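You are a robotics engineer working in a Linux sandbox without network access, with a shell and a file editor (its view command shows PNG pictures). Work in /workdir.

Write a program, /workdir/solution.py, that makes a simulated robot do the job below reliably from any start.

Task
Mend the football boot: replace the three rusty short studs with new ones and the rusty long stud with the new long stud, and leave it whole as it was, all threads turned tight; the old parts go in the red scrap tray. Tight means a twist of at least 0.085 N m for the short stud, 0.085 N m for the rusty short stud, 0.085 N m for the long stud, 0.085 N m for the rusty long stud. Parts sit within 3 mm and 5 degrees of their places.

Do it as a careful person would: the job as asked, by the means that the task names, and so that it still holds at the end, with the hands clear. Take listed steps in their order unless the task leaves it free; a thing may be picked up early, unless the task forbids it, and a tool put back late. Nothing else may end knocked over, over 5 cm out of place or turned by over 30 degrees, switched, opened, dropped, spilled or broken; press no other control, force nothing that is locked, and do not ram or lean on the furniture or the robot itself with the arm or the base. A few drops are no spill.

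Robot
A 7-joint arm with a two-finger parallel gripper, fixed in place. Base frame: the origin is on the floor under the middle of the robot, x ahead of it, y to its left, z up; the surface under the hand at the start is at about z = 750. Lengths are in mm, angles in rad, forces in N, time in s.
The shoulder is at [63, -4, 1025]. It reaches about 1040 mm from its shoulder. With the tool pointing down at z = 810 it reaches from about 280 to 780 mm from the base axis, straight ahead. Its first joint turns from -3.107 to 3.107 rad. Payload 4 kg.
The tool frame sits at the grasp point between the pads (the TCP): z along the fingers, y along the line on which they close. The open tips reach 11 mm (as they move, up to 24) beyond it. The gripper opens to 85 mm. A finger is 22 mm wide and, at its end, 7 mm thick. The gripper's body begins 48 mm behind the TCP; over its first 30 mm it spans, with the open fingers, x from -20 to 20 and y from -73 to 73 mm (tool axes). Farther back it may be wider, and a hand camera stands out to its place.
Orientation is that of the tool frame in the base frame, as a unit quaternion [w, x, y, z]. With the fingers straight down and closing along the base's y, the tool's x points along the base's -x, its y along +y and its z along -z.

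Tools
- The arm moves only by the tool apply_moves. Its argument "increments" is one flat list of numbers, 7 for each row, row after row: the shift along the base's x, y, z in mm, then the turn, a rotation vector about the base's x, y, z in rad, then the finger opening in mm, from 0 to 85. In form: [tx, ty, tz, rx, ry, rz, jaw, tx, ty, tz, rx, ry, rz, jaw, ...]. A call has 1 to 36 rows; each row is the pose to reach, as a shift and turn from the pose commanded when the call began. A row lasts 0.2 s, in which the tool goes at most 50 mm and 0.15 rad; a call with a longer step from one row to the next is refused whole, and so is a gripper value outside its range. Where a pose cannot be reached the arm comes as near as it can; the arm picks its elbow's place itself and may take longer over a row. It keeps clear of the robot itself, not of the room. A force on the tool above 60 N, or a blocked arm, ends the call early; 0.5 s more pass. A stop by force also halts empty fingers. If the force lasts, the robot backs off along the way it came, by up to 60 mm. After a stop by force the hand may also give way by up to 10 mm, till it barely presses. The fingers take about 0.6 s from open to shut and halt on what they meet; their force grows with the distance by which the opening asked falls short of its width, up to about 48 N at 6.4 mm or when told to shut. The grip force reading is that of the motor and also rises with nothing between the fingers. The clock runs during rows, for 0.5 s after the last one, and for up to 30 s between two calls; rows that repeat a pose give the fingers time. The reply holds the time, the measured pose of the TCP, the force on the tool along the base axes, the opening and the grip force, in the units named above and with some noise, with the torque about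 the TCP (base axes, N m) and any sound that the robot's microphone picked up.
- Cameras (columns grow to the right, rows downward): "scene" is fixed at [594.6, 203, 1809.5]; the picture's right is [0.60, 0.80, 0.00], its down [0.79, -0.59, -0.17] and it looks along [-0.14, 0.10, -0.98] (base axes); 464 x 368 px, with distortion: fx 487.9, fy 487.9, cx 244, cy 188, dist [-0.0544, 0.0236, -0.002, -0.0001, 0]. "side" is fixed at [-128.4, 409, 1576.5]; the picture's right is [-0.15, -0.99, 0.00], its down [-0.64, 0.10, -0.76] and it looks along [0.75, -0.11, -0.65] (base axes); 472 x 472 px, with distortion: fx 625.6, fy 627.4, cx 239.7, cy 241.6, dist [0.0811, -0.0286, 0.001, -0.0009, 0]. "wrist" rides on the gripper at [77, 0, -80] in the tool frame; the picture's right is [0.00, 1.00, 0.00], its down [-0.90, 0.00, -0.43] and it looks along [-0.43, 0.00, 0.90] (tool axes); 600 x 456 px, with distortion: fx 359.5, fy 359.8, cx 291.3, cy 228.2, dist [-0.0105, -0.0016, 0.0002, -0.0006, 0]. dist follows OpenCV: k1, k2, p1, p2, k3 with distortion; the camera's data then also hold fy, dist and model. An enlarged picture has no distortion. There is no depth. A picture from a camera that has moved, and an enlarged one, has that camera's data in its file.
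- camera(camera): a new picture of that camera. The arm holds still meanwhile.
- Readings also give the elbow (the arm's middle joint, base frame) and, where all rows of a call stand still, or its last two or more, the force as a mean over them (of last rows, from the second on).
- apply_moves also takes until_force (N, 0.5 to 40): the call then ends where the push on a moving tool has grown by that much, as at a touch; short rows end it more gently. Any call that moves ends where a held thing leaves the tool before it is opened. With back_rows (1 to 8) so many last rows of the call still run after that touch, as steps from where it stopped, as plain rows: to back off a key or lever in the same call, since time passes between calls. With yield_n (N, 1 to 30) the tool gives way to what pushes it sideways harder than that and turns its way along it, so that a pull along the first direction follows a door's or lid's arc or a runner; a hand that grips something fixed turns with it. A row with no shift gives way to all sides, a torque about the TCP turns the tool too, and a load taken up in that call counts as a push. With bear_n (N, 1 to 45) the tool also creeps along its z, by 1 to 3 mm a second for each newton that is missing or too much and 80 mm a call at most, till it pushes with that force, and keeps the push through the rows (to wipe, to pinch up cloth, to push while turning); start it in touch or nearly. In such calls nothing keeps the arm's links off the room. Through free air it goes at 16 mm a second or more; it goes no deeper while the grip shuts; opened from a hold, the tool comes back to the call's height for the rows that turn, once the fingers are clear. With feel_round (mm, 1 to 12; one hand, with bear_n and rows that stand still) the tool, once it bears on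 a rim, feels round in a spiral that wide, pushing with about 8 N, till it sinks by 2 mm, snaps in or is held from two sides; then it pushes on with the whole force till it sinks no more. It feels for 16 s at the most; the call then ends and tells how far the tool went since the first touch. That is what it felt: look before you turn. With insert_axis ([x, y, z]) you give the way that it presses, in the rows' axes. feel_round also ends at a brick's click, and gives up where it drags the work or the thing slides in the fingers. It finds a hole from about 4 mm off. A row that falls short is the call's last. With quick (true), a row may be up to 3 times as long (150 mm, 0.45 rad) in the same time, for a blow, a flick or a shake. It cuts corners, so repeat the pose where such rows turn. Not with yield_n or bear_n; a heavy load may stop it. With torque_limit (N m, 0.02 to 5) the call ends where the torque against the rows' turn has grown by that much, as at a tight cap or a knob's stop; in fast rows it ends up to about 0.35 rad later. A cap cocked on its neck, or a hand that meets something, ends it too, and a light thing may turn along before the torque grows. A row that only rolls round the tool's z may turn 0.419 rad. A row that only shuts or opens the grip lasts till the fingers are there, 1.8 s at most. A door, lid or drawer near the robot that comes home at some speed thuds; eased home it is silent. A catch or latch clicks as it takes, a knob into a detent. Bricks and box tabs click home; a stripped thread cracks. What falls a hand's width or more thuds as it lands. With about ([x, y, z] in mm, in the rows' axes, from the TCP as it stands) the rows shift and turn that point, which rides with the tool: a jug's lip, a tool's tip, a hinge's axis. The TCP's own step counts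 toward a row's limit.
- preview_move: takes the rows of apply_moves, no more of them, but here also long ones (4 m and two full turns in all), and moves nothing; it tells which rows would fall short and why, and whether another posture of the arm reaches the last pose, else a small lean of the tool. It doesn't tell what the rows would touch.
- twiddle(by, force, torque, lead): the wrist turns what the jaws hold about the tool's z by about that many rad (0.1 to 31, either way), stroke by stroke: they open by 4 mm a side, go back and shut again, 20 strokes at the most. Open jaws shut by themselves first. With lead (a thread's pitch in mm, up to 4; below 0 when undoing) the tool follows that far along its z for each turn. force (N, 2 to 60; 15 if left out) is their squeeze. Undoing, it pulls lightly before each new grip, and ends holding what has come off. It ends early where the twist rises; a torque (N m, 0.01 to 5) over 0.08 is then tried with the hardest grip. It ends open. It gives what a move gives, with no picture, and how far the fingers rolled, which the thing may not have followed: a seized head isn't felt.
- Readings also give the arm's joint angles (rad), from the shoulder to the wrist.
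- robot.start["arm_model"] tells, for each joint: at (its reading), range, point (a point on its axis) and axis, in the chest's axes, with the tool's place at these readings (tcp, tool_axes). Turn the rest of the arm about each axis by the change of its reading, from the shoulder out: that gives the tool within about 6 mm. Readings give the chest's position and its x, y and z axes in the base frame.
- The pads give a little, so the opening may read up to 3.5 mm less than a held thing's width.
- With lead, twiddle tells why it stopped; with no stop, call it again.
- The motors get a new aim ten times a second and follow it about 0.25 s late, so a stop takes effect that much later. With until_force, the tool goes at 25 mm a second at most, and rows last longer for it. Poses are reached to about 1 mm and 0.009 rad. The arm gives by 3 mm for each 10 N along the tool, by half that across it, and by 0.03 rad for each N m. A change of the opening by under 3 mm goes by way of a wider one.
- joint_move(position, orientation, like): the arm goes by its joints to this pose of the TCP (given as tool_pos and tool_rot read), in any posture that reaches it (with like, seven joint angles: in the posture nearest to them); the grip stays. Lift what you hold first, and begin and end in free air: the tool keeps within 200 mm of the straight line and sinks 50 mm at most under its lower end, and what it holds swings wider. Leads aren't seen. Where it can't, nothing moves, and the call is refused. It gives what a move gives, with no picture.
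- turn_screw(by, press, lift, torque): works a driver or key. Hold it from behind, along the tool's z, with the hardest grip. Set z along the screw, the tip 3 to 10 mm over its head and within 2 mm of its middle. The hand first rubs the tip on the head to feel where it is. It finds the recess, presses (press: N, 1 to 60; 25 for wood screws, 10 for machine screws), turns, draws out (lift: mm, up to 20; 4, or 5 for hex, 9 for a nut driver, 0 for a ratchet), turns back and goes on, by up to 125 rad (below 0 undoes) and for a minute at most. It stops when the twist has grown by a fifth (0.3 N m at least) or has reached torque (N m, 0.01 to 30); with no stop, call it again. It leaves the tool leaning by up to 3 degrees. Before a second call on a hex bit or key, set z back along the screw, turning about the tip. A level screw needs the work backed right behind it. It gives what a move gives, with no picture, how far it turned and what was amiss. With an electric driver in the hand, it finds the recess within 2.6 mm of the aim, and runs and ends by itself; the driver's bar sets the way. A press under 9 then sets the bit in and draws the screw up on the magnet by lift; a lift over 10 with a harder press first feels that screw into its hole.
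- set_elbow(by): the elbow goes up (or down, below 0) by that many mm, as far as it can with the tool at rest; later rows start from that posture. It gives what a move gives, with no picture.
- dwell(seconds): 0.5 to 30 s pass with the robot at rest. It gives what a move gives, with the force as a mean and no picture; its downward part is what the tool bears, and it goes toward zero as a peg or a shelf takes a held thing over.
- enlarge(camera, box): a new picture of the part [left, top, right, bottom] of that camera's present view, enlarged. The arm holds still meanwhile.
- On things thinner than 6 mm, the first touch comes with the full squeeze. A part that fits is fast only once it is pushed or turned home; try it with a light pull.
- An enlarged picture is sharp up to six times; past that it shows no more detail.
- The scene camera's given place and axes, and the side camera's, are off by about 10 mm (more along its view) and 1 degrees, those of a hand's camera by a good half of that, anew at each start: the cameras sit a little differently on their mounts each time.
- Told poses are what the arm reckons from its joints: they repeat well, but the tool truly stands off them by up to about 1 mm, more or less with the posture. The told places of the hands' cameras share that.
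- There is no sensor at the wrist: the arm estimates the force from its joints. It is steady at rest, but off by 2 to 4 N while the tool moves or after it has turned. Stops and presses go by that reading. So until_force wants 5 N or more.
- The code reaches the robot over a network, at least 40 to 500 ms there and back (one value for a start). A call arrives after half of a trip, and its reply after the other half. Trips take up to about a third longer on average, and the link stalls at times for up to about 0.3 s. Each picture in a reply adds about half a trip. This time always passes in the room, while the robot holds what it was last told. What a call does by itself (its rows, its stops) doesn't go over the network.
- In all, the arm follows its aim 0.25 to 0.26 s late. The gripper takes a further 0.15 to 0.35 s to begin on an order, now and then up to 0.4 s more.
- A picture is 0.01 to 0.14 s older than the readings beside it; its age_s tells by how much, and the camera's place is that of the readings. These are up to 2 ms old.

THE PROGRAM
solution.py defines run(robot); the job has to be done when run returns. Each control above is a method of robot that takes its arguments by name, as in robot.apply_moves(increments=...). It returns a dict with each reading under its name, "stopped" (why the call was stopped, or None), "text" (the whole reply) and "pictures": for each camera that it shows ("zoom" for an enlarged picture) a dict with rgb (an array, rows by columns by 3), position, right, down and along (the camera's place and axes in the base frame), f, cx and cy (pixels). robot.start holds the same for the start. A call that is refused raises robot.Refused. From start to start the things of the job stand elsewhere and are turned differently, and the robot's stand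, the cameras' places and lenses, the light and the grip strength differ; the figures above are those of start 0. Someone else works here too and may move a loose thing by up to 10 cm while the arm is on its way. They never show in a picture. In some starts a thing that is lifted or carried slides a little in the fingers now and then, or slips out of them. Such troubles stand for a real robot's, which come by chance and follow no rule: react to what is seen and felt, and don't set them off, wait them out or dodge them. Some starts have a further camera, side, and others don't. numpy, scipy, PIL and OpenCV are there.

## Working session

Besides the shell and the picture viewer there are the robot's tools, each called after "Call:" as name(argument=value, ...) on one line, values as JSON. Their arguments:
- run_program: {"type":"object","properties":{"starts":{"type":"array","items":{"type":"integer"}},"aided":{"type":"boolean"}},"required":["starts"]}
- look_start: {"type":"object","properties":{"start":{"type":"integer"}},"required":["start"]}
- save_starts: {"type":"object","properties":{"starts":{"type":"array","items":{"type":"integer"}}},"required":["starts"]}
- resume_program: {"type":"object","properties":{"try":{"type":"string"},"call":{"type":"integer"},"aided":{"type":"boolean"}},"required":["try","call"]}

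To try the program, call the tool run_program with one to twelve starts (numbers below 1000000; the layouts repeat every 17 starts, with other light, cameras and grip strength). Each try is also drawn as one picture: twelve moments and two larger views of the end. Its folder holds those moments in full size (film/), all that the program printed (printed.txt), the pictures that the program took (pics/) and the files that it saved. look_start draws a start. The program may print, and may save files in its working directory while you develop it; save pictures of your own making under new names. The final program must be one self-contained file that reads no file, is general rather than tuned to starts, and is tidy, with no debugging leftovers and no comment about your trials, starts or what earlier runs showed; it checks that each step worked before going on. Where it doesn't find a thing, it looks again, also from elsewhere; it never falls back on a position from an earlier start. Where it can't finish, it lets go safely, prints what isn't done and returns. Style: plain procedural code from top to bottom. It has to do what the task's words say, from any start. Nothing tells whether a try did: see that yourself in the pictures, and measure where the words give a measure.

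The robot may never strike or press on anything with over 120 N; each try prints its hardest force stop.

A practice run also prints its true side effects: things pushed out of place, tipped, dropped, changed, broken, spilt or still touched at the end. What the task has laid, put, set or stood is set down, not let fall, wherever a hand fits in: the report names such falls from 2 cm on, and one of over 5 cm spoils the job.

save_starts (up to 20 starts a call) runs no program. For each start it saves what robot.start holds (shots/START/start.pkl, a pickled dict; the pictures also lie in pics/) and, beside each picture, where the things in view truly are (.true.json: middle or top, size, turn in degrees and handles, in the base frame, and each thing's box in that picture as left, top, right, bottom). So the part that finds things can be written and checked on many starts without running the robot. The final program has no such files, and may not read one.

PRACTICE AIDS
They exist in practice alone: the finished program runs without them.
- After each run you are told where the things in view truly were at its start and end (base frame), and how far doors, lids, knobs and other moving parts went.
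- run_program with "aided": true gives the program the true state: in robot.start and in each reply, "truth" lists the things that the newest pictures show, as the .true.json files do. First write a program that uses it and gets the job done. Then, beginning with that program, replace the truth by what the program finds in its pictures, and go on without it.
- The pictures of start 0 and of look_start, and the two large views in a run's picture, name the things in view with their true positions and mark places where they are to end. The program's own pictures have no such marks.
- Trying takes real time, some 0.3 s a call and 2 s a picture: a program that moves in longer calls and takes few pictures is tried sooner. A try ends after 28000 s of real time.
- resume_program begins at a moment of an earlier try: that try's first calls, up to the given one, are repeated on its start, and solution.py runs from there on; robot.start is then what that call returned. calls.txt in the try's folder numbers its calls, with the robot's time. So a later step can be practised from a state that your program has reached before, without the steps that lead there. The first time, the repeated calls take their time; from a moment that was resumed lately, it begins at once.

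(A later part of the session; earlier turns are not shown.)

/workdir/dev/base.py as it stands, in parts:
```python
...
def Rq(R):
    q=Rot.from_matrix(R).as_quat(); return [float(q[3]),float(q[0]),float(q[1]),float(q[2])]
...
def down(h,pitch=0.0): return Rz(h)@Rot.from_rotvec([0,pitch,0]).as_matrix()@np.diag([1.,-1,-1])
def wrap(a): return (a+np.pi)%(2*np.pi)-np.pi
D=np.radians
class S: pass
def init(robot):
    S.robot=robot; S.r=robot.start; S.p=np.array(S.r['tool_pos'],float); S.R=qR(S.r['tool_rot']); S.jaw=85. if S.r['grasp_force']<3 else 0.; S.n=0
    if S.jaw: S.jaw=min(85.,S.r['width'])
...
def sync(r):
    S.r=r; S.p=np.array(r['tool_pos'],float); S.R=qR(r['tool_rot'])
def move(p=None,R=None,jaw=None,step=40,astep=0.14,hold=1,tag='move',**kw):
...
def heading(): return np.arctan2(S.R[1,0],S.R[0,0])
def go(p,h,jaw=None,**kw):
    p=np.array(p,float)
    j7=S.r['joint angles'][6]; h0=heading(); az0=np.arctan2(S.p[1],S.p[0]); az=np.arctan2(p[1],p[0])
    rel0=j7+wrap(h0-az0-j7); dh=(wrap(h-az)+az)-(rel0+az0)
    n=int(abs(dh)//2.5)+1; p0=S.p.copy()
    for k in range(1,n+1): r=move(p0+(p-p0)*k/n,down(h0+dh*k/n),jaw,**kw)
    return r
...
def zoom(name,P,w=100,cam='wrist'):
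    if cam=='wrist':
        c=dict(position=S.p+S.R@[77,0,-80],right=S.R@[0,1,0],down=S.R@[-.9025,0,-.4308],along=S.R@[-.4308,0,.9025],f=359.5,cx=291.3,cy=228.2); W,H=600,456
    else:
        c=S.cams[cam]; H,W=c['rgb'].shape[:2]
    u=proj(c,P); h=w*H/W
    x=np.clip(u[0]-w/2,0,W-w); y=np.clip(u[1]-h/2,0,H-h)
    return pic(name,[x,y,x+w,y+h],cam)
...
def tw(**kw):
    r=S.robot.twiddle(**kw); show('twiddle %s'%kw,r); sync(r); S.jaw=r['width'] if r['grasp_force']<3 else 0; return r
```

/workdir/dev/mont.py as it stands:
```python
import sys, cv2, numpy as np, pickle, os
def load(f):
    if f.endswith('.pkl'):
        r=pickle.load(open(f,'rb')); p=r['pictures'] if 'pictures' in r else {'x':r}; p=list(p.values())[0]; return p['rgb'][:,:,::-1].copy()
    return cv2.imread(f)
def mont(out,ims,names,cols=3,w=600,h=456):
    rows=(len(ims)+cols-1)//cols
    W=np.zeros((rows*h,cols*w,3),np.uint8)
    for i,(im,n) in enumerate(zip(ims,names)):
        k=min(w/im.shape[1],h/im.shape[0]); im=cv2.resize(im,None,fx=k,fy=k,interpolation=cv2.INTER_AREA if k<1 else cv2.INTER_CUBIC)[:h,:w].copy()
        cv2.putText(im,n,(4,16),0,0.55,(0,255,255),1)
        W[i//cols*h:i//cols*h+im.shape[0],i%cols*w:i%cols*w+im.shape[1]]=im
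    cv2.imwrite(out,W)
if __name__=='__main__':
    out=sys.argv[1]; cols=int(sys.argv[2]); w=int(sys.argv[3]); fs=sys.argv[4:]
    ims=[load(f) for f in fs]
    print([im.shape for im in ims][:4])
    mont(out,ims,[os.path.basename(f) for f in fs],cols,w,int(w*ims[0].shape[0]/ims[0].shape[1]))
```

View /workdir/my/m.png

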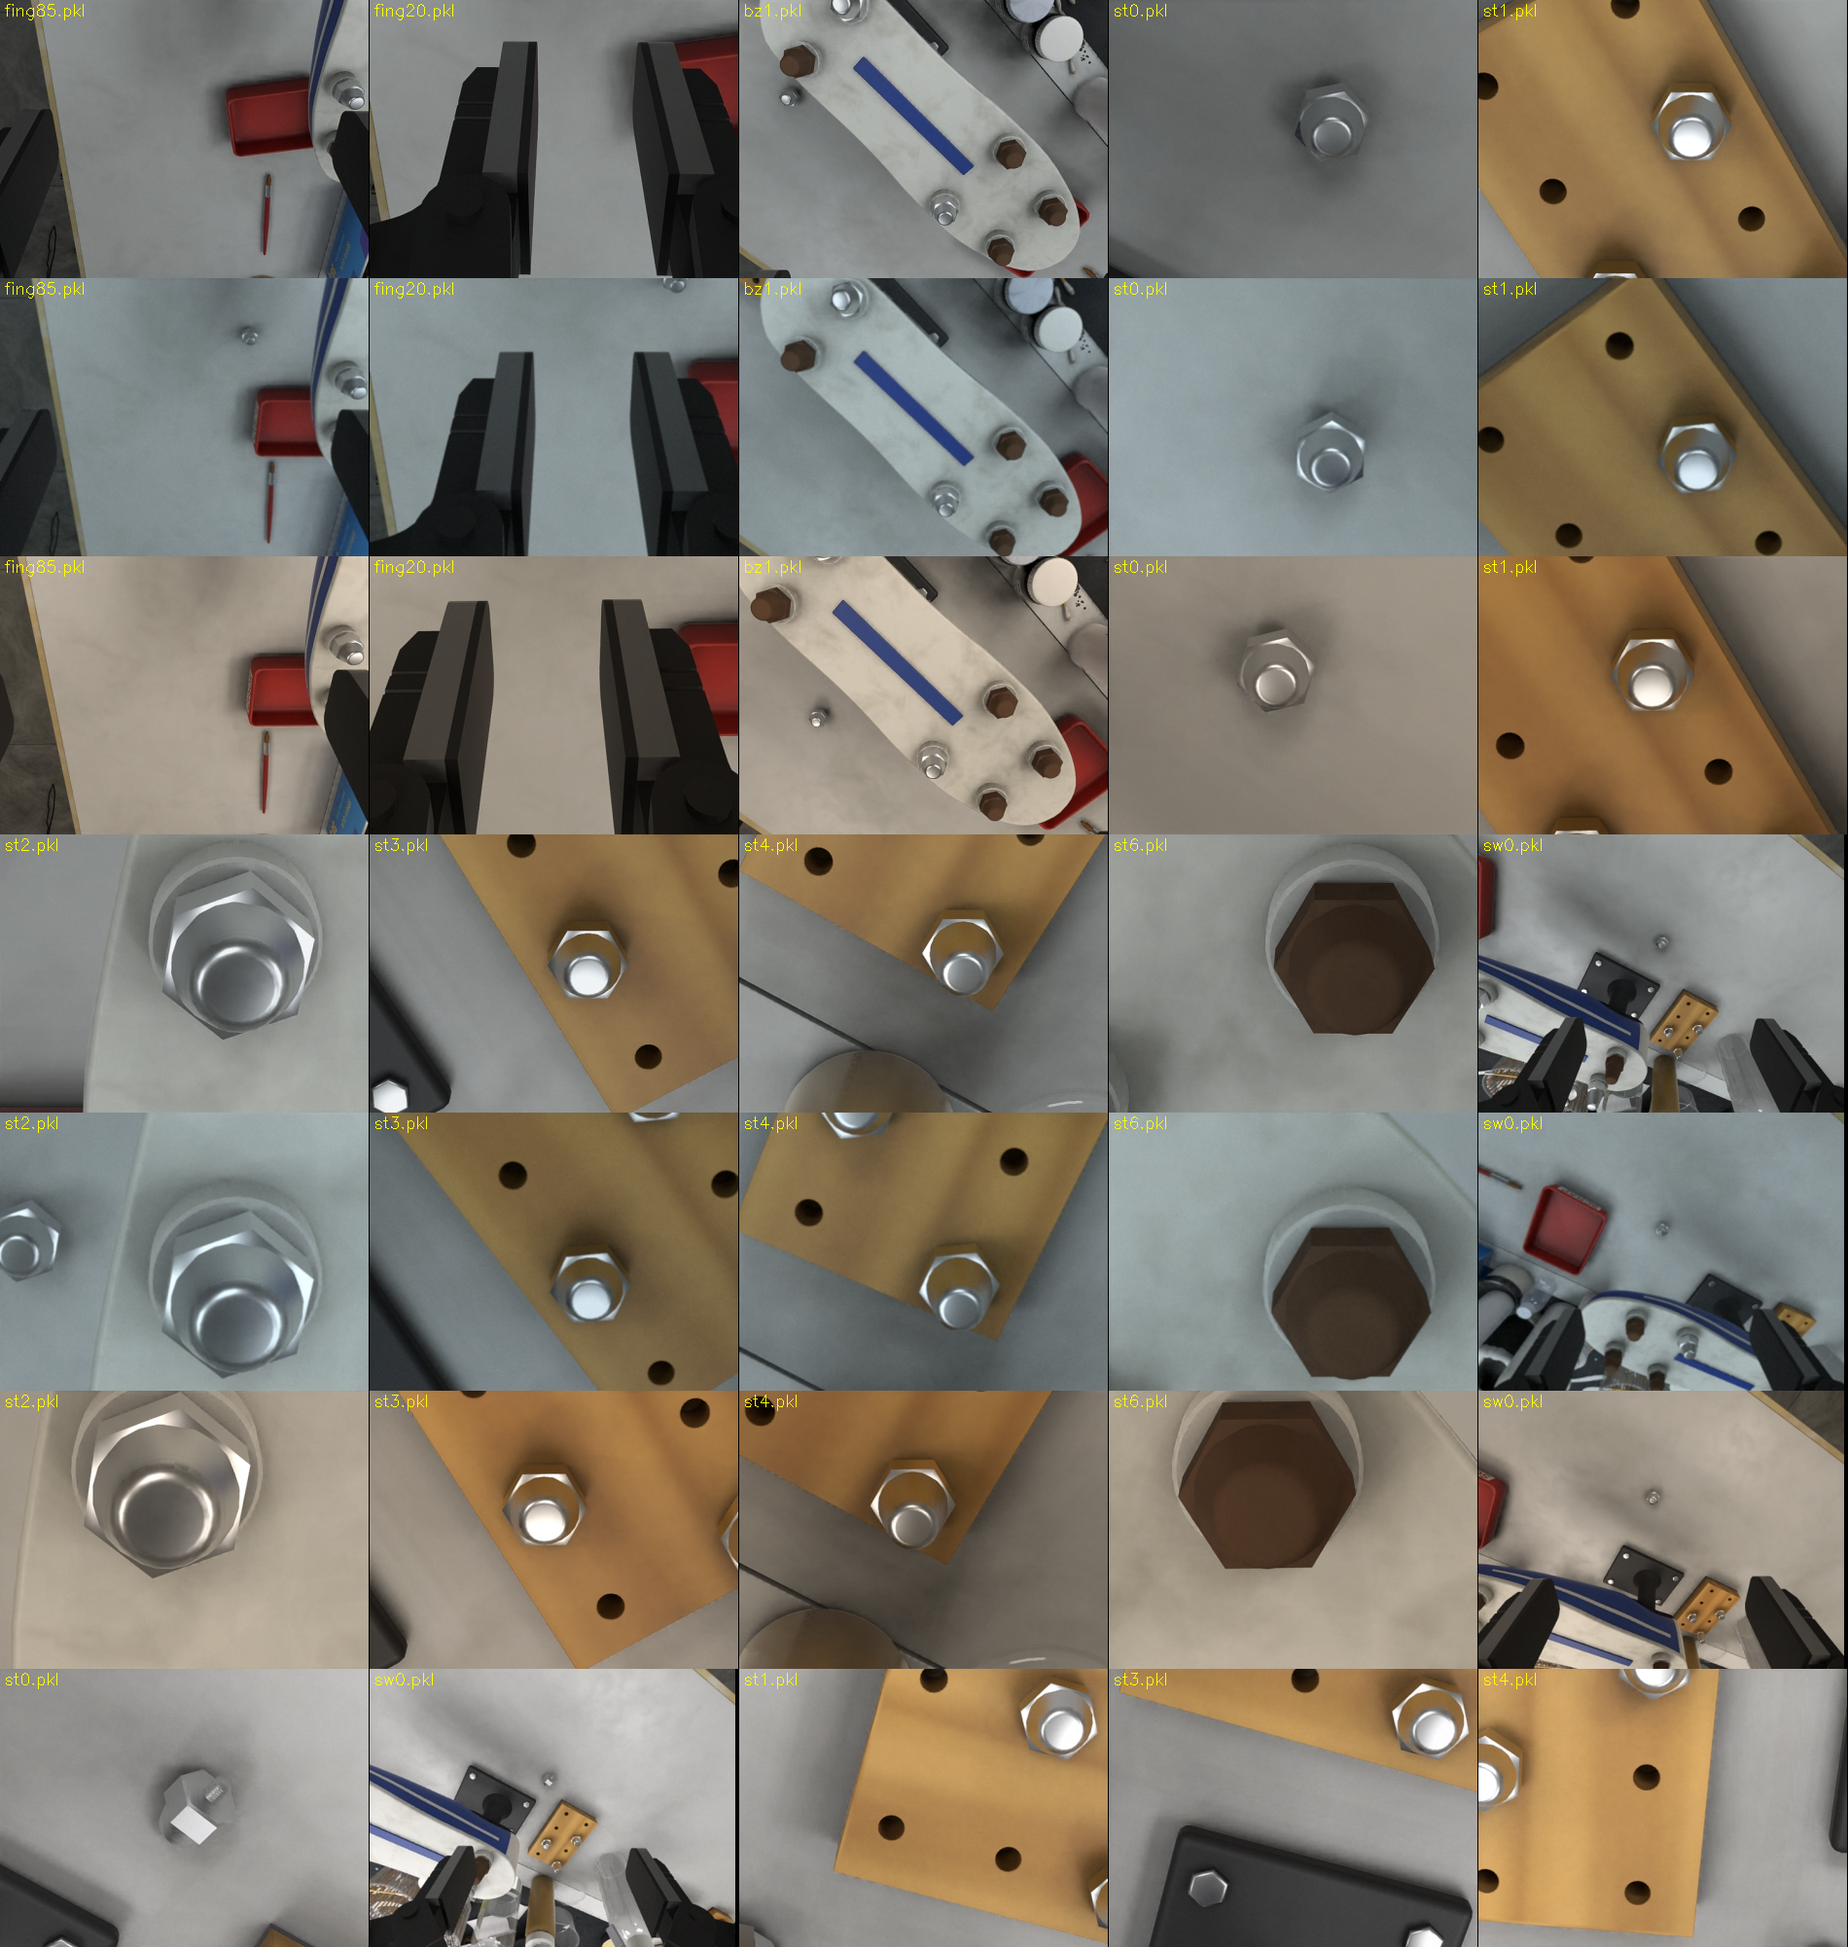

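```bash
cd /workdir
cat > dev/e6.py <<'E'
LOG=open('log.txt','w')
def show(tag,r):
    import re
    LOG.write(tag+' | '+' ; '.join(l for l in r['text'].split('\n') if not l.startswith(('chest','elbow','pictures','joints allow','truth')))+'\n'); LOG.flush()
def near(r,p,rad=40):
    for t in r.get('truth',[]):
        if 'stud' in t['name'] and 'rack' not in t['name'] and np.linalg.norm(np.array(t['centre'])-p)<rad: LOG.write('    TRUTH %s %s %s %s %s\n'%(t['name'],t['centre'],t['yaw'],t['tilt'],t['foot_top_z'])); LOG.flush(); return t
def rows(robot,rs,tag,**kw):
    r=robot.apply_moves(increments=[float(v) for row in rs for v in row],**kw); show(tag,r); S.r=r
    if r['stopped']: sync(r)
    else:
        S.p=S.p+np.array(rs[-1][:3]); S.R=Rot.from_rotvec(rs[-1][3:6]).as_matrix()@S.R
    S.jaw=rs[-1][6]
    return r
def turn(robot,a,dz,jaw,tag,st=0.23,**kw):
    n=int(np.ceil(abs(a)/st)); return rows(robot,[[0,0,dz*k/n,0,0,a*k/n,jaw] for k in range(1,n+1)],tag,**kw)
def settle(p,R=None,n=3):
    for i in range(n):
        e=np.array(p)-S.r['tool_pos']
        if np.linalg.norm(e)<0.25: break
        move(S.p+e,hold=0,tag='settle %s'%np.round(e,1))
def canon(robot,p,h):
    az=np.arctan2(p[1],p[0])
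    r=robot.joint_move(position=[float(v) for v in p],orientation=Rq(down(h)),like=[float(az),0.4,0,1.4,0,1.3,float(wrap(h-az))]); show('joint_move',r); sync(r); S.p=np.array(p,float); S.R=down(h)
def lying(robot):
    canon(robot,[450,100,1050],D(100))
    show('preview',robot.preview_move(increments=[0,0,-100,0,0,0,20, 350,0,-100,0,0,0,20]))
    for tilt in (0,30,-30,55):
        go([470,200,830],D(0),jaw=19); move(R=down(0,-D(tilt)))
        move([470,200,781]); move([470,200,765],step=1,until_force=5,tag='touch %d'%tilt); show('dwell',robot.dwell(seconds=0.5)); move([470,200,830])
    P=np.array([596,134,759.])
    for i,h in enumerate((160,100,-160)):
        go([596-20*np.cos(D(h)),134-20*np.sin(D(h)),950],D(h)); r=zoom('ly%d'%i,P,100); near(r,P)
def run(robot):
    init(robot); S.cams=robot.start['pictures']
    if abs(S.p[1]-92.2)<1: return lying(robot)
    T=robot.start['truth']; c=lambda n:[t for t in T if t['name']==n]
    rl=np.array(c('rusty long stud')[0]['centre']); H=np.array([rl[0]-1,rl[1]-182,913.]); az=np.degrees(np.arctan2(H[1],H[0]))
    canon(robot,[H[0]-50,H[1],1040],D(-150))
    go([H[0],H[1],980],D(-150),jaw=26); move([H[0],H[1],938.5]); settle([H[0],H[1],938.5])
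    for k in range(11):
        move(jaw=9,hold=0,tag='shut'); turn(robot,D(240),0.533,9,'undo')
        if k==10: break
        move(jaw=24,hold=0,tag='open'); turn(robot,-D(240),0,24,'back')
    near(zoom('u',H),H)
    move(jaw=24,hold=0,tag='open'); turn(robot,-D(180),0,24,'back')
    tw(by=-6.0,force=30,lead=-0.8); near(zoom('u2',H),H)
    S.jaw=0; move([H[0],H[1],970]); move(R=down(heading()))
    near(zoom('u3',H),H,80)
E
cat dev/base.py dev/e6.py > solution.py
```

```text
(no output)
```

Call:
run_program(starts=[15,11], aided=true)

```text
start 15: the program ran to its end; ended at 151 s after 54 calls; force stops 0; side effects: rusty stud is still touched; picture: runs/008_start15/film.png
truly, at the start (base frame, mm): short stud middle [446.0, -27.0, 761.0], turned -17.0 degrees; short stud middle [567.0, 174.0, 775.0], turned -90.0 degrees; short stud middle [549.0, -86.0, 918.0], turned 0.0 degrees; short stud middle [597.0, 136.0, 775.0], turned -90.0 degrees; long stud middle [627.0, 174.0, 778.0], turned -90.0 degrees; long stud middle [599.0, 44.0, 922.0], turned 0.0 degrees; rusty short stud middle [555.0, -138.0, 918.0], turned 0.0 degrees; rusty short stud middle [601.0, -138.0, 918.0], turned 0.0 degrees; rusty short stud middle [607.0, -86.0, 918.0], turned 0.0 degrees; rusty long stud middle [556.0, 44.0, 922.0], turned 0.0 degrees; scrap tray top [582.0, -255.0, 754.0], turned -90.0 degrees
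truly, at the end (base frame, mm): short stud middle [446.0, -27.0, 761.0], turned -17.0 degrees; short stud middle [567.0, 174.0, 775.0], turned -90.0 degrees; short stud middle [549.0, -86.0, 918.0], turned 0.0 degrees; short stud middle [597.0, 136.0, 775.0], turned -90.0 degrees; long stud middle [627.0, 174.0, 778.0], turned -90.0 degrees; long stud middle [599.0, 44.0, 922.0], turned 0.0 degrees; rusty short stud middle [554.0, -138.0, 948.0], turned 30.0 degrees; rusty short stud middle [601.0, -138.0, 918.0], turned 0.0 degrees; rusty short stud middle [607.0, -86.0, 918.0], turned 0.0 degrees; rusty long stud middle [556.0, 44.0, 922.0], turned 0.0 degrees; scrap tray top [582.0, -255.0, 754.0], turned -90.0 degrees; conditioner bottle pump middle [690.0, -169.0, 897.0], slid to -0.0 (shut 0.0, open 11.0); lid middle [746.0, -204.0, 921.0], turned 78.0 degrees; conditioner bottle middle [688.0, -168.0, 813.0], turned 110.0 degrees; lid middle [687.0, -81.0, 811.0], turned 90.0 degrees; lid middle [689.0, -41.0, 811.0], turned 90.0 degrees
truly, parts that move: conditioner bottle pump slides from 0 (shut) to 11 (open) mm: -0 at the start, -0 to -0 on the way, -0 at the end; white foam cleaner bottle pump slides from 0 (shut) to 11 (open) mm: -0 at the start, -0 to -0 on the way, -0 at the end

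start 11: the program ran to its end; ended at 62 s after 34 calls; force stops 0; side effects: none; picture: runs/008_start11/film.png
truly, at the start (base frame, mm): short stud middle [596.0, 134.0, 759.0], turned -110.0 degrees; short stud middle [658.0, 221.0, 775.0], turned -90.0 degrees; short stud middle [649.0, -36.0, 918.0], turned 0.0 degrees; short stud middle [688.0, 183.0, 775.0], turned -90.0 degrees; long stud middle [718.0, 221.0, 778.0], turned -90.0 degrees; long stud middle [699.0, 94.0, 922.0], turned 0.0 degrees; rusty short stud middle [655.0, -88.0, 918.0], turned 0.0 degrees; rusty short stud middle [701.0, -88.0, 918.0], turned 0.0 degrees; rusty short stud middle [707.0, -36.0, 918.0], turned 0.0 degrees; rusty long stud middle [656.0, 94.0, 922.0], turned 0.0 degrees; scrap tray top [682.0, -205.0, 754.0], turned -90.0 degrees
truly, at the end (base frame, mm): short stud middle [596.0, 134.0, 759.0], turned -110.0 degrees; short stud middle [658.0, 221.0, 775.0], turned -90.0 degrees; short stud middle [649.0, -36.0, 918.0], turned 0.0 degrees; short stud middle [688.0, 183.0, 775.0], turned -90.0 degrees; long stud middle [718.0, 221.0, 778.0], turned -90.0 degrees; long stud middle [699.0, 94.0, 922.0], turned 0.0 degrees; rusty short stud middle [655.0, -88.0, 918.0], turned 0.0 degrees; rusty short stud middle [701.0, -88.0, 918.0], turned 0.0 degrees; rusty short stud middle [707.0, -36.0, 918.0], turned 0.0 degrees; rusty long stud middle [656.0, 94.0, 922.0], turned 0.0 degrees; scrap tray top [682.0, -205.0, 754.0], turned -90.0 degrees; water mister trigger middle [685.0, 283.0, 915.0], turned to -0.0 degrees (shut 0.0, open 22.0); amber soap bottle pump middle [788.0, 230.0, 907.0], slid to -0.0 (shut 0.0, open 11.0); stud rack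 middle [673.0, 202.0, 760.0], turned -90.0 degrees; lid middle [823.0, 171.0, 901.0], turned 15.0 degrees; white water mister middle [685.0, 309.0, 854.0], turned 90.0 degrees
truly, parts that move: water mister trigger turns from 0 (shut) to 22 (open) degrees: -0 at the start, -0 to -0 on the way, -0 at the end; amber soap bottle pump slides from 0 (shut) to 11 (open) mm: -0 at the start, -0 to -0 on the way, -0 at the end
```

```bash
cd /workdir; cat > dev/short.sh <<'E'
#!/bin/bash
sed -e 's/; tool_rot[^;]*//' -e 's/tool_pos: //' -e 's/wrist_force/F/' -e 's/grasp_force/G/' -e 's/joint angles/q/' -e 's/torque:/T/' -e 's/mean force/mF/' -e 's/width:/w/' "$@"
E
chmod +x dev/short.sh; grep -v '^move' runs/008_start11/log.txt | dev/short.sh | cut -c1-520;  dev/short.sh runs/008_start15/log.txt | sed -n '1,14p;42,70p' | cut -c1-250
```

```text
joint_move | t: 5.9 ; [449.5, 100.0, 1050.2] ; F: [0.9, -0.6, -0.4] ; T [0.05, 0.04, 0.72] ; w 85.3 ; G: 0.0 ; q: [0.145, 0.236, -0.133, 1.576, 0.031, 1.33, 1.464]
preview | would fall short: row 2 (row 2: joint 4 at its end (1 is at the shoulder); short by 50.0 mm and 0.0 rad; no clear posture reaches the last pose from here; it does with the tool turned by [0.436, -0.297, 0.0] rad about the base axes)
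touch 0 | t: 14.5 ; [469.9, 199.9, 773.8] ; F: [1.2, -0.8, -1.2] ; T [-0.04, 0.1, 0.05] ; w 19.7 ; G: 0.0 ; q: [0.559, 0.717, 0.159, 1.824, -0.178, 0.611, -0.291] ; stopped in row 12: the force on the tool changed by as much as was asked; the commanded pose now lies on the row's line, as far along as the tool got
dwell | t: 15.6 ; [470.0, 200.1, 773.8] ; F: [1.3, -0.1, -1.8] ; mF: [1.36, -0.11, -1.64] ; T [-0.05, 0.08, 0.01] ; w 19.7 ; G: 0.2 ; q: [0.56, 0.717, 0.159, 1.824, -0.178, 0.611, -0.291]
touch 30 | t: 22.7 ; [469.7, 200.5, 776.6] ; F: [0.4, 1.1, 1.3] ; T [-0.09, 0.02, -0.23] ; w 19.7 ; G: 0.1 ; q: [1.014, 0.717, 0.489, 2.283, -0.052, -0.211, -0.649] ; stopped in row 8: the force on the tool changed by as much as was asked; the commanded pose now lies on the row's line, as far along as the tool got
dwell | t: 23.8 ; [469.7, 200.5, 776.6] ; F: [0.4, 0.9, 0.7] ; mF: [0.35, 0.9, 0.89] ; T [-0.09, 0.0, -0.23] ; w 19.7 ; G: 0.1 ; q: [1.014, 0.717, 0.487, 2.283, -0.052, -0.213, -0.649]
touch -30 | t: 31.8 ; [470.9, 199.8, 776.2] ; F: [0.2, -0.9, -0.2] ; T [0.16, 0.05, -0.09] ; w 19.7 ; G: 0.1 ; q: [0.37, 1.018, 0.065, 1.25, -0.218, 1.382, -0.223] ; stopped in row 9: the force on the tool changed by as much as was asked; the commanded pose now lies on the row's line, as far along as the tool got
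dwell | t: 32.9 ; [470.9, 199.8, 776.2] ; F: [-0.1, -0.7, -0.5] ; mF: [-0.18, -0.78, -0.47] ; T [0.13, -0.01, -0.1] ; w 19.7 ; G: 0.0 ; q: [0.37, 1.018, 0.065, 1.25, -0.218, 1.382, -0.223]
touch 55 | t: 42.2 ; [469.7, 199.4, 772.9] ; F: [-0.7, 0.6, -0.4] ; T [-0.27, -0.29, -0.07] ; w 19.7 ; G: 0.2 ; q: [1.433, 1.164, 0.714, 2.484, -0.332, -0.812, -0.962] ; stopped in row 12: the force on the tool changed by as much as was asked; the commanded pose now lies on the row's line, as far along as the tool got
dwell | t: 43.3 ; [469.7, 199.3, 773.0] ; F: [-0.7, 0.8, -1.0] ; mF: [-0.49, 0.62, -0.88] ; T [-0.3, -0.31, -0.1] ; w 19.7 ; G: 0.0 ; q: [1.433, 1.164, 0.714, 2.484, -0.332, -0.812, -0.962]
    TRUTH short stud [596.0, 134.0, 759.0] -110.0 112 [743.0, 774.0]
    TRUTH short stud [596.0, 134.0, 759.0] -110.0 112 [743.0, 774.0]
    TRUTH short stud [596.0, 134.0, 759.0] -110.0 112 [743.0, 774.0]
joint_move | t: 2.1 ; [504.3, -137.7, 1039.6] ; F: [-2.3, 0.0, 0.9] ; T [-0.02, -0.21, 0.21] ; w 85.2 ; G: 0.1 ; q: [-0.272, 0.384, 0.044, 1.398, -0.014, 1.36, -2.3]
move | t: 4.0 ; [555.0, -137.8, 979.6] ; F: [-0.3, 0.0, 1.0] ; T [-0.08, 0.07, 0.13] ; w 26.4 ; G: 0.0 ; q: [-0.243, 0.538, 0.052, 1.346, -0.026, 1.262, -2.325]
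move | t: 5.3 ; [554.8, -138.0, 938.2] ; F: [-0.8, 0.6, 1.8] ; T [-0.14, -0.22, 0.19] ; w 26.4 ; G: 0.0 ; q: [-0.237, 0.572, 0.058, 1.428, -0.031, 1.143, -2.32]
settle [0.2 0.  0.3] | t: 6.2 ; [555.0, -138.0, 938.6] ; F: [-0.8, 0.7, 1.4] ; T [-0.17, -0.18, 0.18] ; w 26.4 ; G: 0.0 ; q: [-0.237, 0.571, 0.058, 1.428, -0.031, 1.143, -2.32]
shut | t: 7.5 ; [555.1, -138.3, 938.6] ; F: [-0.9, 0.3, 1.2] ; mF: [-0.77, 0.36, 1.26] ; T [-0.18, -0.06, 0.18] ; w 16.0 ; G: 33.9 ; q: [-0.239, 0.572, 0.058, 1.428, -0.033, 1.145, -2.318]
undo | t: 12.0 ; [555.4, -137.2, 939.0] ; F: [0.0, 2.6, 0.4] ; T [0.01, -0.2, 0.34] ; w 16.0 ; G: 33.5 ; q: [-0.791, 0.778, -0.988, 1.407, 0.653, 1.299, 1.344]
open | t: 13.3 ; [555.0, -138.3, 939.0] ; F: [-2.0, 0.1, -0.2] ; mF: [-2.11, 1.23, 0.03] ; T [0.05, -0.2, 0.26] ; w 24.1 ; G: 0.0 ; q: [-0.784, 0.78, -0.981, 1.4, 0.653, 1.307, 1.339]
back | t: 17.9 ; [554.7, -138.1, 939.3] ; F: [0.1, 0.4, 0.3] ; T [-0.07, 0.15, 0.22] ; w 24.1 ; G: 0.0 ; q: [-0.243, 0.571, 0.054, 1.428, -0.033, 1.145, -2.318]
shut | t: 19.2 ; [555.1, -138.4, 939.4] ; F: [0.3, 0.2, 0.3] ; mF: [0.63, 0.15, 0.1] ; T [-0.14, 0.09, 0.18] ; w 16.0 ; G: 33.0 ; q: [-0.244, 0.571, 0.052, 1.426, -0.033, 1.147, -2.316]
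undo | t: 23.8 ; [555.3, -137.4, 939.8] ; F: [-1.1, 0.5, -1.7] ; T [0.02, -0.2, 0.24] ; w 16.0 ; G: 33.1 ; q: [-0.794, 0.784, -1.0, 1.405, 0.663, 1.306, 1.333]
open | t: 25.1 ; [555.1, -137.8, 939.7] ; F: [-2.3, -0.2, -1.6] ; mF: [-1.92, 0.04, -1.57] ; T [-0.04, -0.25, 0.22] ; w 24.1 ; G: 0.1 ; q: [-0.796, 0.784, -1.0, 1.405, 0.663, 1.306, 1.333]
back | t: 29.7 ; [554.6, -137.7, 940.0] ; F: [-1.1, -0.6, 1.5] ; T [0.05, 0.08, 0.13] ; w 24.1 ; G: 0.0 ; q: [-0.244, 0.567, 0.052, 1.431, -0.035, 1.141, -2.318]
shut | t: 31.0 ; [555.2, -137.9, 940.5] ; F: [-1.6, 0.0, 3.5] ; mF: [-1.57, -0.21, 2.56] ; T [0.05, -0.08, 0.17] ; w 16.0 ; G: 33.0 ; q: [-0.241, 0.571, 0.054, 1.422, -0.031, 1.15, -2.32]
undo | t: 35.5 ; [555.1, -137.5, 941.0] ; F: [-2.3, -0.1, 0.4] ; T [-0.13, -0.16, 0.17] ; w 16.0 ; G: 32.7 ; q: [-0.791, 0.777, -0.991, 1.403, 0.654, 1.302, 1.34]
undo | t: 118.3 ; [555.1, -137.9, 944.3] ; F: [-1.6, -0.7, -0.3] ; T [0.11, -0.17, 0.21] ; w 16.0 ; G: 33.1 ; q: [-0.789, 0.775, -0.99, 1.393, 0.648, 1.316, 1.344]
open | t: 119.9 ; [555.2, -137.9, 944.0] ; F: [-1.9, -0.3, -0.6] ; mF: [-1.99, -0.37, -0.45] ; T [0.11, -0.09, 0.18] ; w 24.1 ; G: 0.0 ; q: [-0.787, 0.777, -0.988, 1.391, 0.648, 1.318, 1.342]
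back | t: 124.4 ; [555.1, -138.2, 944.1] ; F: [-1.2, -0.8, -0.2] ; T [0.02, 0.02, 0.14] ; w 24.1 ; G: 0.1 ; q: [-0.25, 0.567, 0.04, 1.415, -0.023, 1.161, -2.325]
shut | t: 125.7 ; [555.3, -138.0, 943.4] ; F: [-1.3, -1.0, 0.0] ; mF: [-1.41, -1.0, -0.01] ; T [0.16, -0.14, 0.18] ; w 16.0 ; G: 32.9 ; q: [-0.25, 0.567, 0.04, 1.417, -0.024, 1.157, -2.325]
undo | t: 130.2 ; [555.4, -138.3, 944.2] ; F: [-3.0, 1.0, -0.3] ; T [-0.06, -0.28, 0.14] ; w 16.0 ; G: 33.0 ; q: [-0.782, 0.771, -0.977, 1.389, 0.641, 1.316, 1.354]
    TRUTH rusty short stud [555.0, -138.0, 923.0] 120.0 0 [912.0, 934.0]
open | t: 132.2 ; [555.4, -138.3, 943.7] ; F: [-3.4, 0.6, -0.3] ; mF: [-3.22, 0.72, -0.34] ; T [0.01, -0.34, 0.21] ; w 24.1 ; G: 0.1 ; q: [-0.782, 0.771, -0.976, 1.389, 0.641, 1.316, 1.351]
back | t: 135.7 ; [554.6, -138.2, 944.5] ; F: [-2.1, -0.5, -0.7] ; T [0.14, -0.09, 0.17] ; w 24.1 ; G: 0.2 ; q: [-0.391, 0.579, -0.192, 1.408, 0.113, 1.168, -1.389]
twiddle {'by': -6.0, 'force': 30, 'lead': -0.8} | t: 147.6 ; [555.4, -138.1, 949.9] ; F: [0.0, -0.6, -0.3] ; T [0.15, 0.07, -0.05] ; w 16.0 ; G: 48.5 ; q: [-0.855, 0.878, -1.22, 1.379, 0.817, 1.431, 2.8] ; fingers rolled: -4.712 ; strokes: 2 ; stoppe
    TRUTH rusty short stud [555.0, -138.0, 928.0] 30.0 0 [917.0, 939.0]
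move | t: 149.1 ; [555.1, -137.7, 970.2] ; F: [-0.2, -0.4, -0.3] ; T [0.12, 0.07, -0.1] ; w 16.0 ; G: 48.6 ; q: [-0.852, 0.855, -1.23, 1.342, 0.796, 1.473, 2.817]
move | t: 150.2 ; [555.0, -137.8, 969.9] ; F: [-0.2, -0.5, -0.1] ; T [0.2, 0.01, -0.09] ; w 16.0 ; G: 48.7 ; q: [-0.852, 0.855, -1.23, 1.342, 0.796, 1.473, 2.817]
    TRUTH short stud [549.0, -86.0, 918.0] 0.0 0 [907.0, 929.0]
```

```bash
cd /workdir; tail -2 runs/008_start15/calls.txt; python3 - <<'E'
s=open('dev/e6.py').read()
open('dev/base2.py','w').write(s[:s.index('def lying')])
E
cat > dev/e7.py <<'E'
def run(robot):
    robot.start.update(robot.dwell(seconds=0.5)); init(robot); S.jaw=0
    H=np.array([555,-138,913.]); move(R=down(heading()))
    for off in (3.0,1.2,0.0):
        move(H+[off,0,36]); settle(H+[off,0,36]); show('dwell',robot.dwell(seconds=0.5))
        move(S.p-[0,0,10],step=0.5,until_force=5,tag='touch %s'%off); r=robot.dwell(seconds=0.5); show('dwell',r); near(zoom('t%d'%off,H,150),H)
    move(S.p-[0,0,1.2],hold=2,tag='press')
    turn(robot,-D(240),-0.533,0,'do'); near(zoom('d1',H,150),H)
    r=robot.dwell(seconds=0.5); show('dwell',r)
    move(S.p+[0,0,1.2],hold=3,tag='unpress')
    move(S.p+[0,0,2.5],hold=3,tag='pull'); near(zoom('d2',H,150),H)
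    move(S.p-[0,0,2.5],hold=3,tag='unpull')
    for k in range(9):
        move(jaw=24,hold=0,tag='open'); turn(robot,D(240),0,24,'back')
        move(jaw=10,hold=0,tag='shut'); turn(robot,-D(240),-0.533,10,'do')
    near(zoom('d3',H,150),H)
    move(jaw=24,hold=0,tag='open'); turn(robot,D(240),0,24,'back')
    tw(by=14.0,force=30,lead=0.8,torque=0.13); near(zoom('d4',H,150),H)
    for tq in (0.13,0.18,0.25,0.35,0.5):
        tw(by=2.0,force=30,lead=0.8,torque=tq); near(zoom('d5',H,150),H)
E
cat dev/base.py dev/base2.py dev/e7.py > solution.py; cd runs/008_start11;  python3 ../../dev/mont.py ../../my/m.png 3 600 ly0.pkl ly1.pkl ly2.pkl
```

```text
53 150.2 s apply_moves
54 150.4 s enlarge
[(453, 600, 3), (453, 600, 3), (453, 600, 3)]
```

View /workdir/my/m.png

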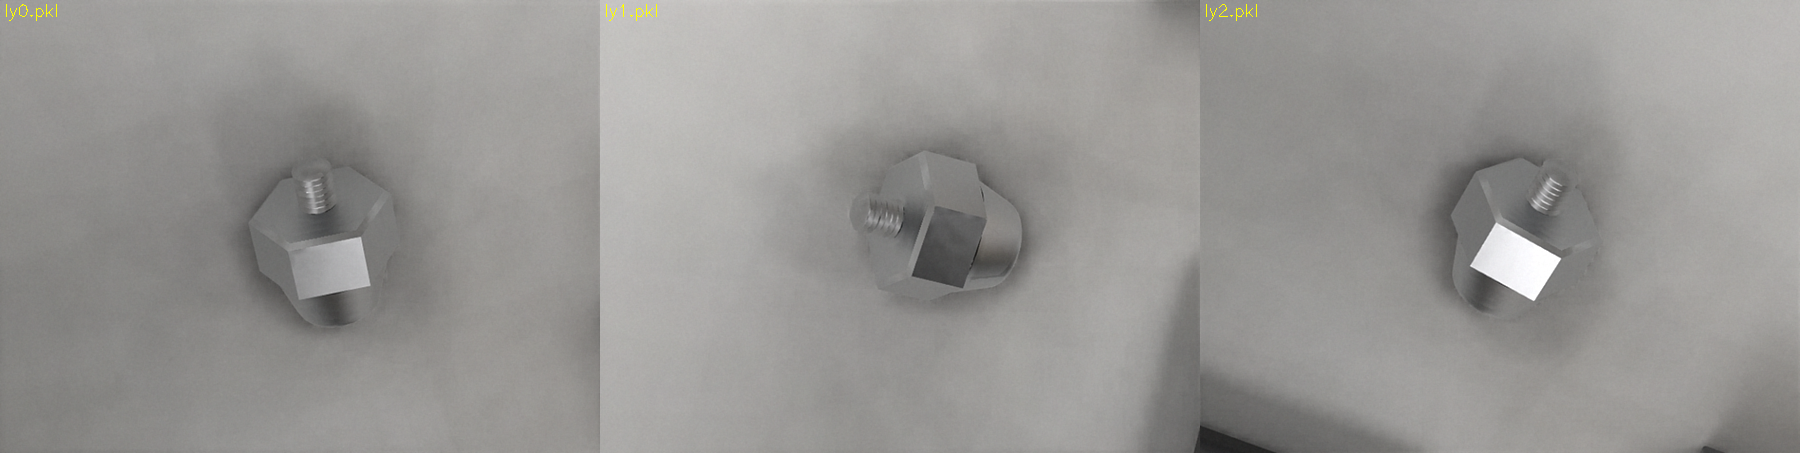

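Call:
resume_program(try="runs/008_start15", call=54, aided=true)

```text
start 15: the program ran to its end; ended at 382 s after 85 calls; force stops 0; side effects: none; picture: runs/009_start15/film.png
truly, at the start (base frame, mm): short stud middle [446.0, -27.0, 761.0], turned -17.0 degrees; short stud middle [567.0, 174.0, 775.0], turned -90.0 degrees; short stud middle [549.0, -86.0, 918.0], turned 0.0 degrees; short stud middle [597.0, 136.0, 775.0], turned -90.0 degrees; long stud middle [627.0, 174.0, 778.0], turned -90.0 degrees; long stud middle [599.0, 44.0, 922.0], turned 0.0 degrees; rusty short stud middle [555.0, -138.0, 918.0], turned 0.0 degrees; rusty short stud middle [601.0, -138.0, 918.0], turned 0.0 degrees; rusty short stud middle [607.0, -86.0, 918.0], turned 0.0 degrees; rusty long stud middle [556.0, 44.0, 922.0], turned 0.0 degrees; scrap tray top [582.0, -255.0, 754.0], turned -90.0 degrees
truly, at the end (base frame, mm): short stud middle [446.0, -27.0, 761.0], turned -17.0 degrees; short stud middle [567.0, 174.0, 775.0], turned -90.0 degrees; short stud middle [549.0, -86.0, 918.0], turned 0.0 degrees; short stud middle [597.0, 136.0, 775.0], turned -90.0 degrees; long stud middle [627.0, 174.0, 778.0], turned -90.0 degrees; long stud middle [599.0, 44.0, 922.0], turned 0.0 degrees; rusty short stud middle [555.0, -138.0, 918.0], turned 28.0 degrees; rusty short stud middle [601.0, -138.0, 918.0], turned 0.0 degrees; rusty short stud middle [607.0, -86.0, 918.0], turned 0.0 degrees; rusty long stud middle [556.0, 44.0, 922.0], turned 0.0 degrees; scrap tray top [582.0, -255.0, 754.0], turned -90.0 degrees; conditioner bottle pump middle [690.0, -169.0, 897.0], slid to -0.0 (shut 0.0, open 11.0); conditioner bottle middle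 [688.0, -168.0, 813.0], turned 110.0 degrees; lid middle [687.0, -81.0, 811.0], turned 90.0 degrees; lid middle [746.0, -204.0, 921.0], turned 78.0 degrees; lid middle [689.0, -41.0, 811.0], turned 90.0 degrees
truly, parts that move: conditioner bottle pump slides from 0 (shut) to 11 (open) mm: -0 at the start, -0 to -0 on the way, -0 at the end; white foam cleaner bottle pump slides from 0 (shut) to 11 (open) mm: -0 at the start, -0 to -0 on the way, -0 at the end
```

```bash
cd /workdir; dev/short.sh runs/009*/log.txt | sed -e 's/; q: [^;]*//' -e 's/the force on the tool changed.*/FORCE/' | grep -v -e '^open' -e '^back' -e '^shut' -e '^settle'| cut -c1-400
```

```text
move | t: 152.9 ; [555.1, -137.6, 969.9] ; F: [0.0, -0.4, -0.2] ; T [0.12, 0.05, -0.09] ; w 16.0 ; G: 48.7 
move | t: 154.0 ; [558.0, -138.2, 948.3] ; F: [0.1, -1.4, 3.1] ; T [0.09, 0.07, 0.0] ; w 16.0 ; G: 48.9 
dwell | t: 158.0 ; [558.3, -138.2, 948.9] ; F: [-0.1, -1.3, 1.9] ; mF: [-0.14, -1.25, 1.93] ; T [0.11, 0.01, 0.17] ; w 16.0 ; G: 49.0 
touch 3.0 | t: 160.8 ; [556.5, -137.7, 945.0] ; F: [-2.0, 0.8, 0.6] ; T [0.17, 0.21, 0.03] ; w 16.0 ; G: 49.1 ; stopped in row 10: FORCE
dwell | t: 162.0 ; [556.5, -137.7, 945.0] ; F: [-1.9, 0.8, 0.5] ; mF: [-1.91, 0.87, 0.55] ; T [0.11, 0.22, 0.01] ; w 16.0 ; G: 48.3 
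    TRUTH rusty short stud [555.0, -138.0, 923.0] 30.0 0 [912.0, 934.0]
move | t: 163.5 ; [558.0, -138.4, 949.4] ; F: [0.2, 0.6, -1.5] ; T [0.01, 0.02, -0.22] ; w 16.0 ; G: 48.4 
dwell | t: 167.5 ; [556.8, -137.6, 949.2] ; F: [0.5, 0.8, -1.9] ; mF: [0.42, 0.66, -2.07] ; T [-0.11, 0.0, 0.0] ; w 16.0 ; G: 49.0 
touch 1.2 | t: 170.1 ; [556.2, -137.6, 945.1] ; F: [0.0, 0.4, 1.8] ; T [0.09, 0.06, -0.1] ; w 16.0 ; G: 48.5 ; stopped in row 10: FORCE
dwell | t: 171.3 ; [556.2, -137.6, 945.1] ; F: [0.4, 0.6, 1.6] ; mF: [0.29, 0.51, 1.7] ; T [0.04, 0.1, -0.08] ; w 16.0 ; G: 48.6 
    TRUTH rusty short stud [555.0, -138.0, 923.0] 30.0 0 [912.0, 934.0]
move | t: 172.8 ; [555.4, -138.3, 949.4] ; F: [0.1, 0.8, -0.7] ; T [-0.02, 0.12, -0.15] ; w 16.0 ; G: 48.6 
dwell | t: 176.8 ; [555.0, -137.4, 949.3] ; F: [-0.4, 1.3, 0.0] ; mF: [-0.34, 1.33, -0.11] ; T [-0.21, -0.06, -0.14] ; w 16.0 ; G: 49.1 
touch 0.0 | t: 179.2 ; [555.4, -137.8, 946.8] ; F: [0.9, -0.7, 0.5] ; T [0.16, 0.1, 0.02] ; w 16.0 ; G: 48.5 ; stopped in row 8: FORCE
dwell | t: 180.4 ; [555.2, -137.7, 947.0] ; F: [0.2, -0.4, 0.6] ; mF: [0.41, -0.49, 0.5] ; T [0.13, 0.2, -0.1] ; w 16.0 ; G: 48.6 
    TRUTH rusty short stud [555.0, -138.0, 925.0] 30.0 0 [914.0, 936.0]
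press | t: 182.0 ; [555.4, -137.6, 946.1] ; F: [0.6, -0.6, 0.6] ; mF: [0.4, -0.6, 0.55] ; T [0.04, 0.14, 0.04] ; w 16.0 ; G: 48.8 
do | t: 186.7 ; [555.3, -137.7, 944.7] ; F: [-2.3, -1.3, -1.1] ; T [0.39, -0.21, 0.23] ; w 16.0 ; G: 49.1 
    TRUTH rusty short stud [555.0, -138.0, 922.0] 150.0 0 [911.0, 933.0]
dwell | t: 188.2 ; [555.3, -137.7, 944.7] ; F: [-2.3, -1.1, -1.0] ; mF: [-2.28, -1.12, -0.97] ; T [0.39, -0.18, 0.27] ; w 16.0 ; G: 48.7 
unpress | t: 189.8 ; [555.4, -137.7, 944.7] ; F: [-1.8, -1.5, -6.1] ; mF: [-1.59, -1.4, -5.2] ; T [0.42, -0.23, 0.21] ; w 16.0 ; G: 48.8 
pull | t: 191.3 ; [555.4, -137.7, 944.7] ; F: [-2.0, -1.4, -12.1] ; mF: [-1.62, -1.49, -11.23] ; T [0.47, -0.24, 0.32] ; w 16.0 ; G: 48.7 
    TRUTH rusty short stud [555.0, -138.0, 922.0] 150.0 0 [911.0, 933.0]
unpull | t: 193.2 ; [555.4, -137.7, 944.8] ; F: [-3.5, -1.1, -7.4] ; mF: [-3.5, -1.09, -8.32] ; T [0.34, -0.23, 0.3] ; w 16.0 ; G: 49.3 
do | t: 206.5 ; [555.5, -138.1, 946.1] ; F: [-1.4, -3.7, -0.6] ; T [0.31, -0.19, 0.32] ; w 16.0 ; G: 29.3 
do | t: 218.2 ; [555.5, -137.9, 945.0] ; F: [-0.9, -4.8, -1.2] ; T [0.56, -0.12, 0.29] ; w 16.0 ; G: 32.3 
do | t: 230.6 ; [555.5, -138.4, 945.0] ; F: [-1.8, -4.0, -1.1] ; T [0.41, -0.34, 0.1] ; w 16.0 ; G: 29.0 
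do | t: 243.2 ; [555.4, -138.3, 944.2] ; F: [-1.3, -5.0, -1.0] ; T [0.41, -0.31, 0.26] ; w 16.0 ; G: 28.4 
do | t: 255.4 ; [555.7, -138.3, 943.8] ; F: [-0.5, -3.7, -2.5] ; T [0.3, -0.22, 0.25] ; w 16.0 ; G: 28.5 
do | t: 268.1 ; [555.3, -137.9, 943.2] ; F: [-1.0, -3.8, -1.3] ; T [0.32, -0.28, 0.1] ; w 16.0 ; G: 28.1 
do | t: 280.7 ; [555.5, -138.1, 942.9] ; F: [-0.1, -3.4, -1.6] ; T [0.22, 0.03, 0.23] ; w 16.0 ; G: 28.6 
do | t: 293.1 ; [555.5, -138.3, 942.7] ; F: [0.3, -3.2, -2.2] ; T [0.2, -0.1, 0.45] ; w 16.0 ; G: 28.4 
do | t: 305.5 ; [555.3, -137.4, 942.2] ; F: [-3.1, -1.5, -1.1] ; T [0.29, -0.28, 0.2] ; w 16.0 ; G: 28.4 
    TRUTH rusty short stud [555.0, -138.0, 918.0] 29.0 0 [907.0, 929.0]
twiddle {'by': 14.0, 'force': 30, 'lead': 0.8, 'torque': 0.13} | t: 323.4 ; [554.3, -137.6, 942.1] ; F: [0.5, -2.3, 0.3] ; mF: [0.43, -2.61, 0.29] ; T [0.38, 0.13, -0.01] ; w 24.8 ; G: 0.0 ; fingers rolled: 0.035 ; strokes: 2 ; stopped: the twist at the wrist rose to the torque asked for
    TRUTH rusty short stud [555.0, -138.0, 918.0] 28.0 0 [907.0, 929.0]
twiddle {'by': 2.0, 'force': 30, 'lead': 0.8, 'torque': 0.13} | t: 335.6 ; [554.3, -137.5, 942.3] ; F: [0.0, -1.7, 0.3] ; mF: [0.04, -1.93, 0.29] ; T [0.32, 0.11, -0.14] ; w 24.8 ; G: 0.1 ; fingers rolled: 0.035 ; strokes: 2 ; stopped: the twist at the wrist rose to the torque asked for
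    TRUTH rusty short stud [555.0, -138.0, 918.0] 28.0 0 [907.0, 929.0]
twiddle {'by': 2.0, 'force': 30, 'lead': 0.8, 'torque': 0.18} | t: 347.8 ; [554.5, -137.6, 942.4] ; F: [1.2, -1.8, -0.2] ; mF: [1.33, -1.9, -0.12] ; T [0.19, 0.22, -0.01] ; w 24.8 ; G: 0.1 ; fingers rolled: 0.035 ; strokes: 2 ; stopped: the twist at the wrist rose to the torque asked for
    TRUTH rusty short stud [555.0, -138.0, 918.0] 28.0 0 [907.0, 929.0]
twiddle {'by': 2.0, 'force': 30, 'lead': 0.8, 'torque': 0.25} | t: 360.0 ; [554.5, -137.6, 942.6] ; F: [0.1, -1.3, 0.1] ; mF: [0.15, -1.35, 0.19] ; T [0.32, 0.11, 0.05] ; w 24.8 ; G: 0.0 ; fingers rolled: 0.035 ; strokes: 2 ; stopped: the twist at the wrist rose to the torque asked for
    TRUTH rusty short stud [555.0, -138.0, 918.0] 28.0 0 [907.0, 929.0]
twiddle {'by': 2.0, 'force': 30, 'lead': 0.8, 'torque': 0.35} | t: 372.5 ; [554.3, -137.4, 942.9] ; F: [0.0, -2.0, 1.2] ; mF: [-0.12, -2.0, 1.24] ; T [0.34, 0.08, -0.08] ; w 25.2 ; G: 0.0 ; fingers rolled: 0.035 ; strokes: 2 ; stopped: the twist at the wrist rose to the torque asked for
    TRUTH rusty short stud [555.0, -138.0, 918.0] 28.0 0 [907.0, 929.0]
twiddle {'by': 2.0, 'force': 30, 'lead': 0.8, 'torque': 0.5} | t: 381.6 ; [555.6, -137.4, 942.6] ; F: [-2.3, -1.6, -1.5] ; mF: [-2.09, -1.61, -1.27] ; T [0.28, -0.14, 0.15] ; w 24.8 ; G: 0.1 ; fingers rolled: 2.007 ; strokes: 2
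    TRUTH rusty short stud [555.0, -138.0, 918.0] 28.0 0 [907.0, 929.0]
```

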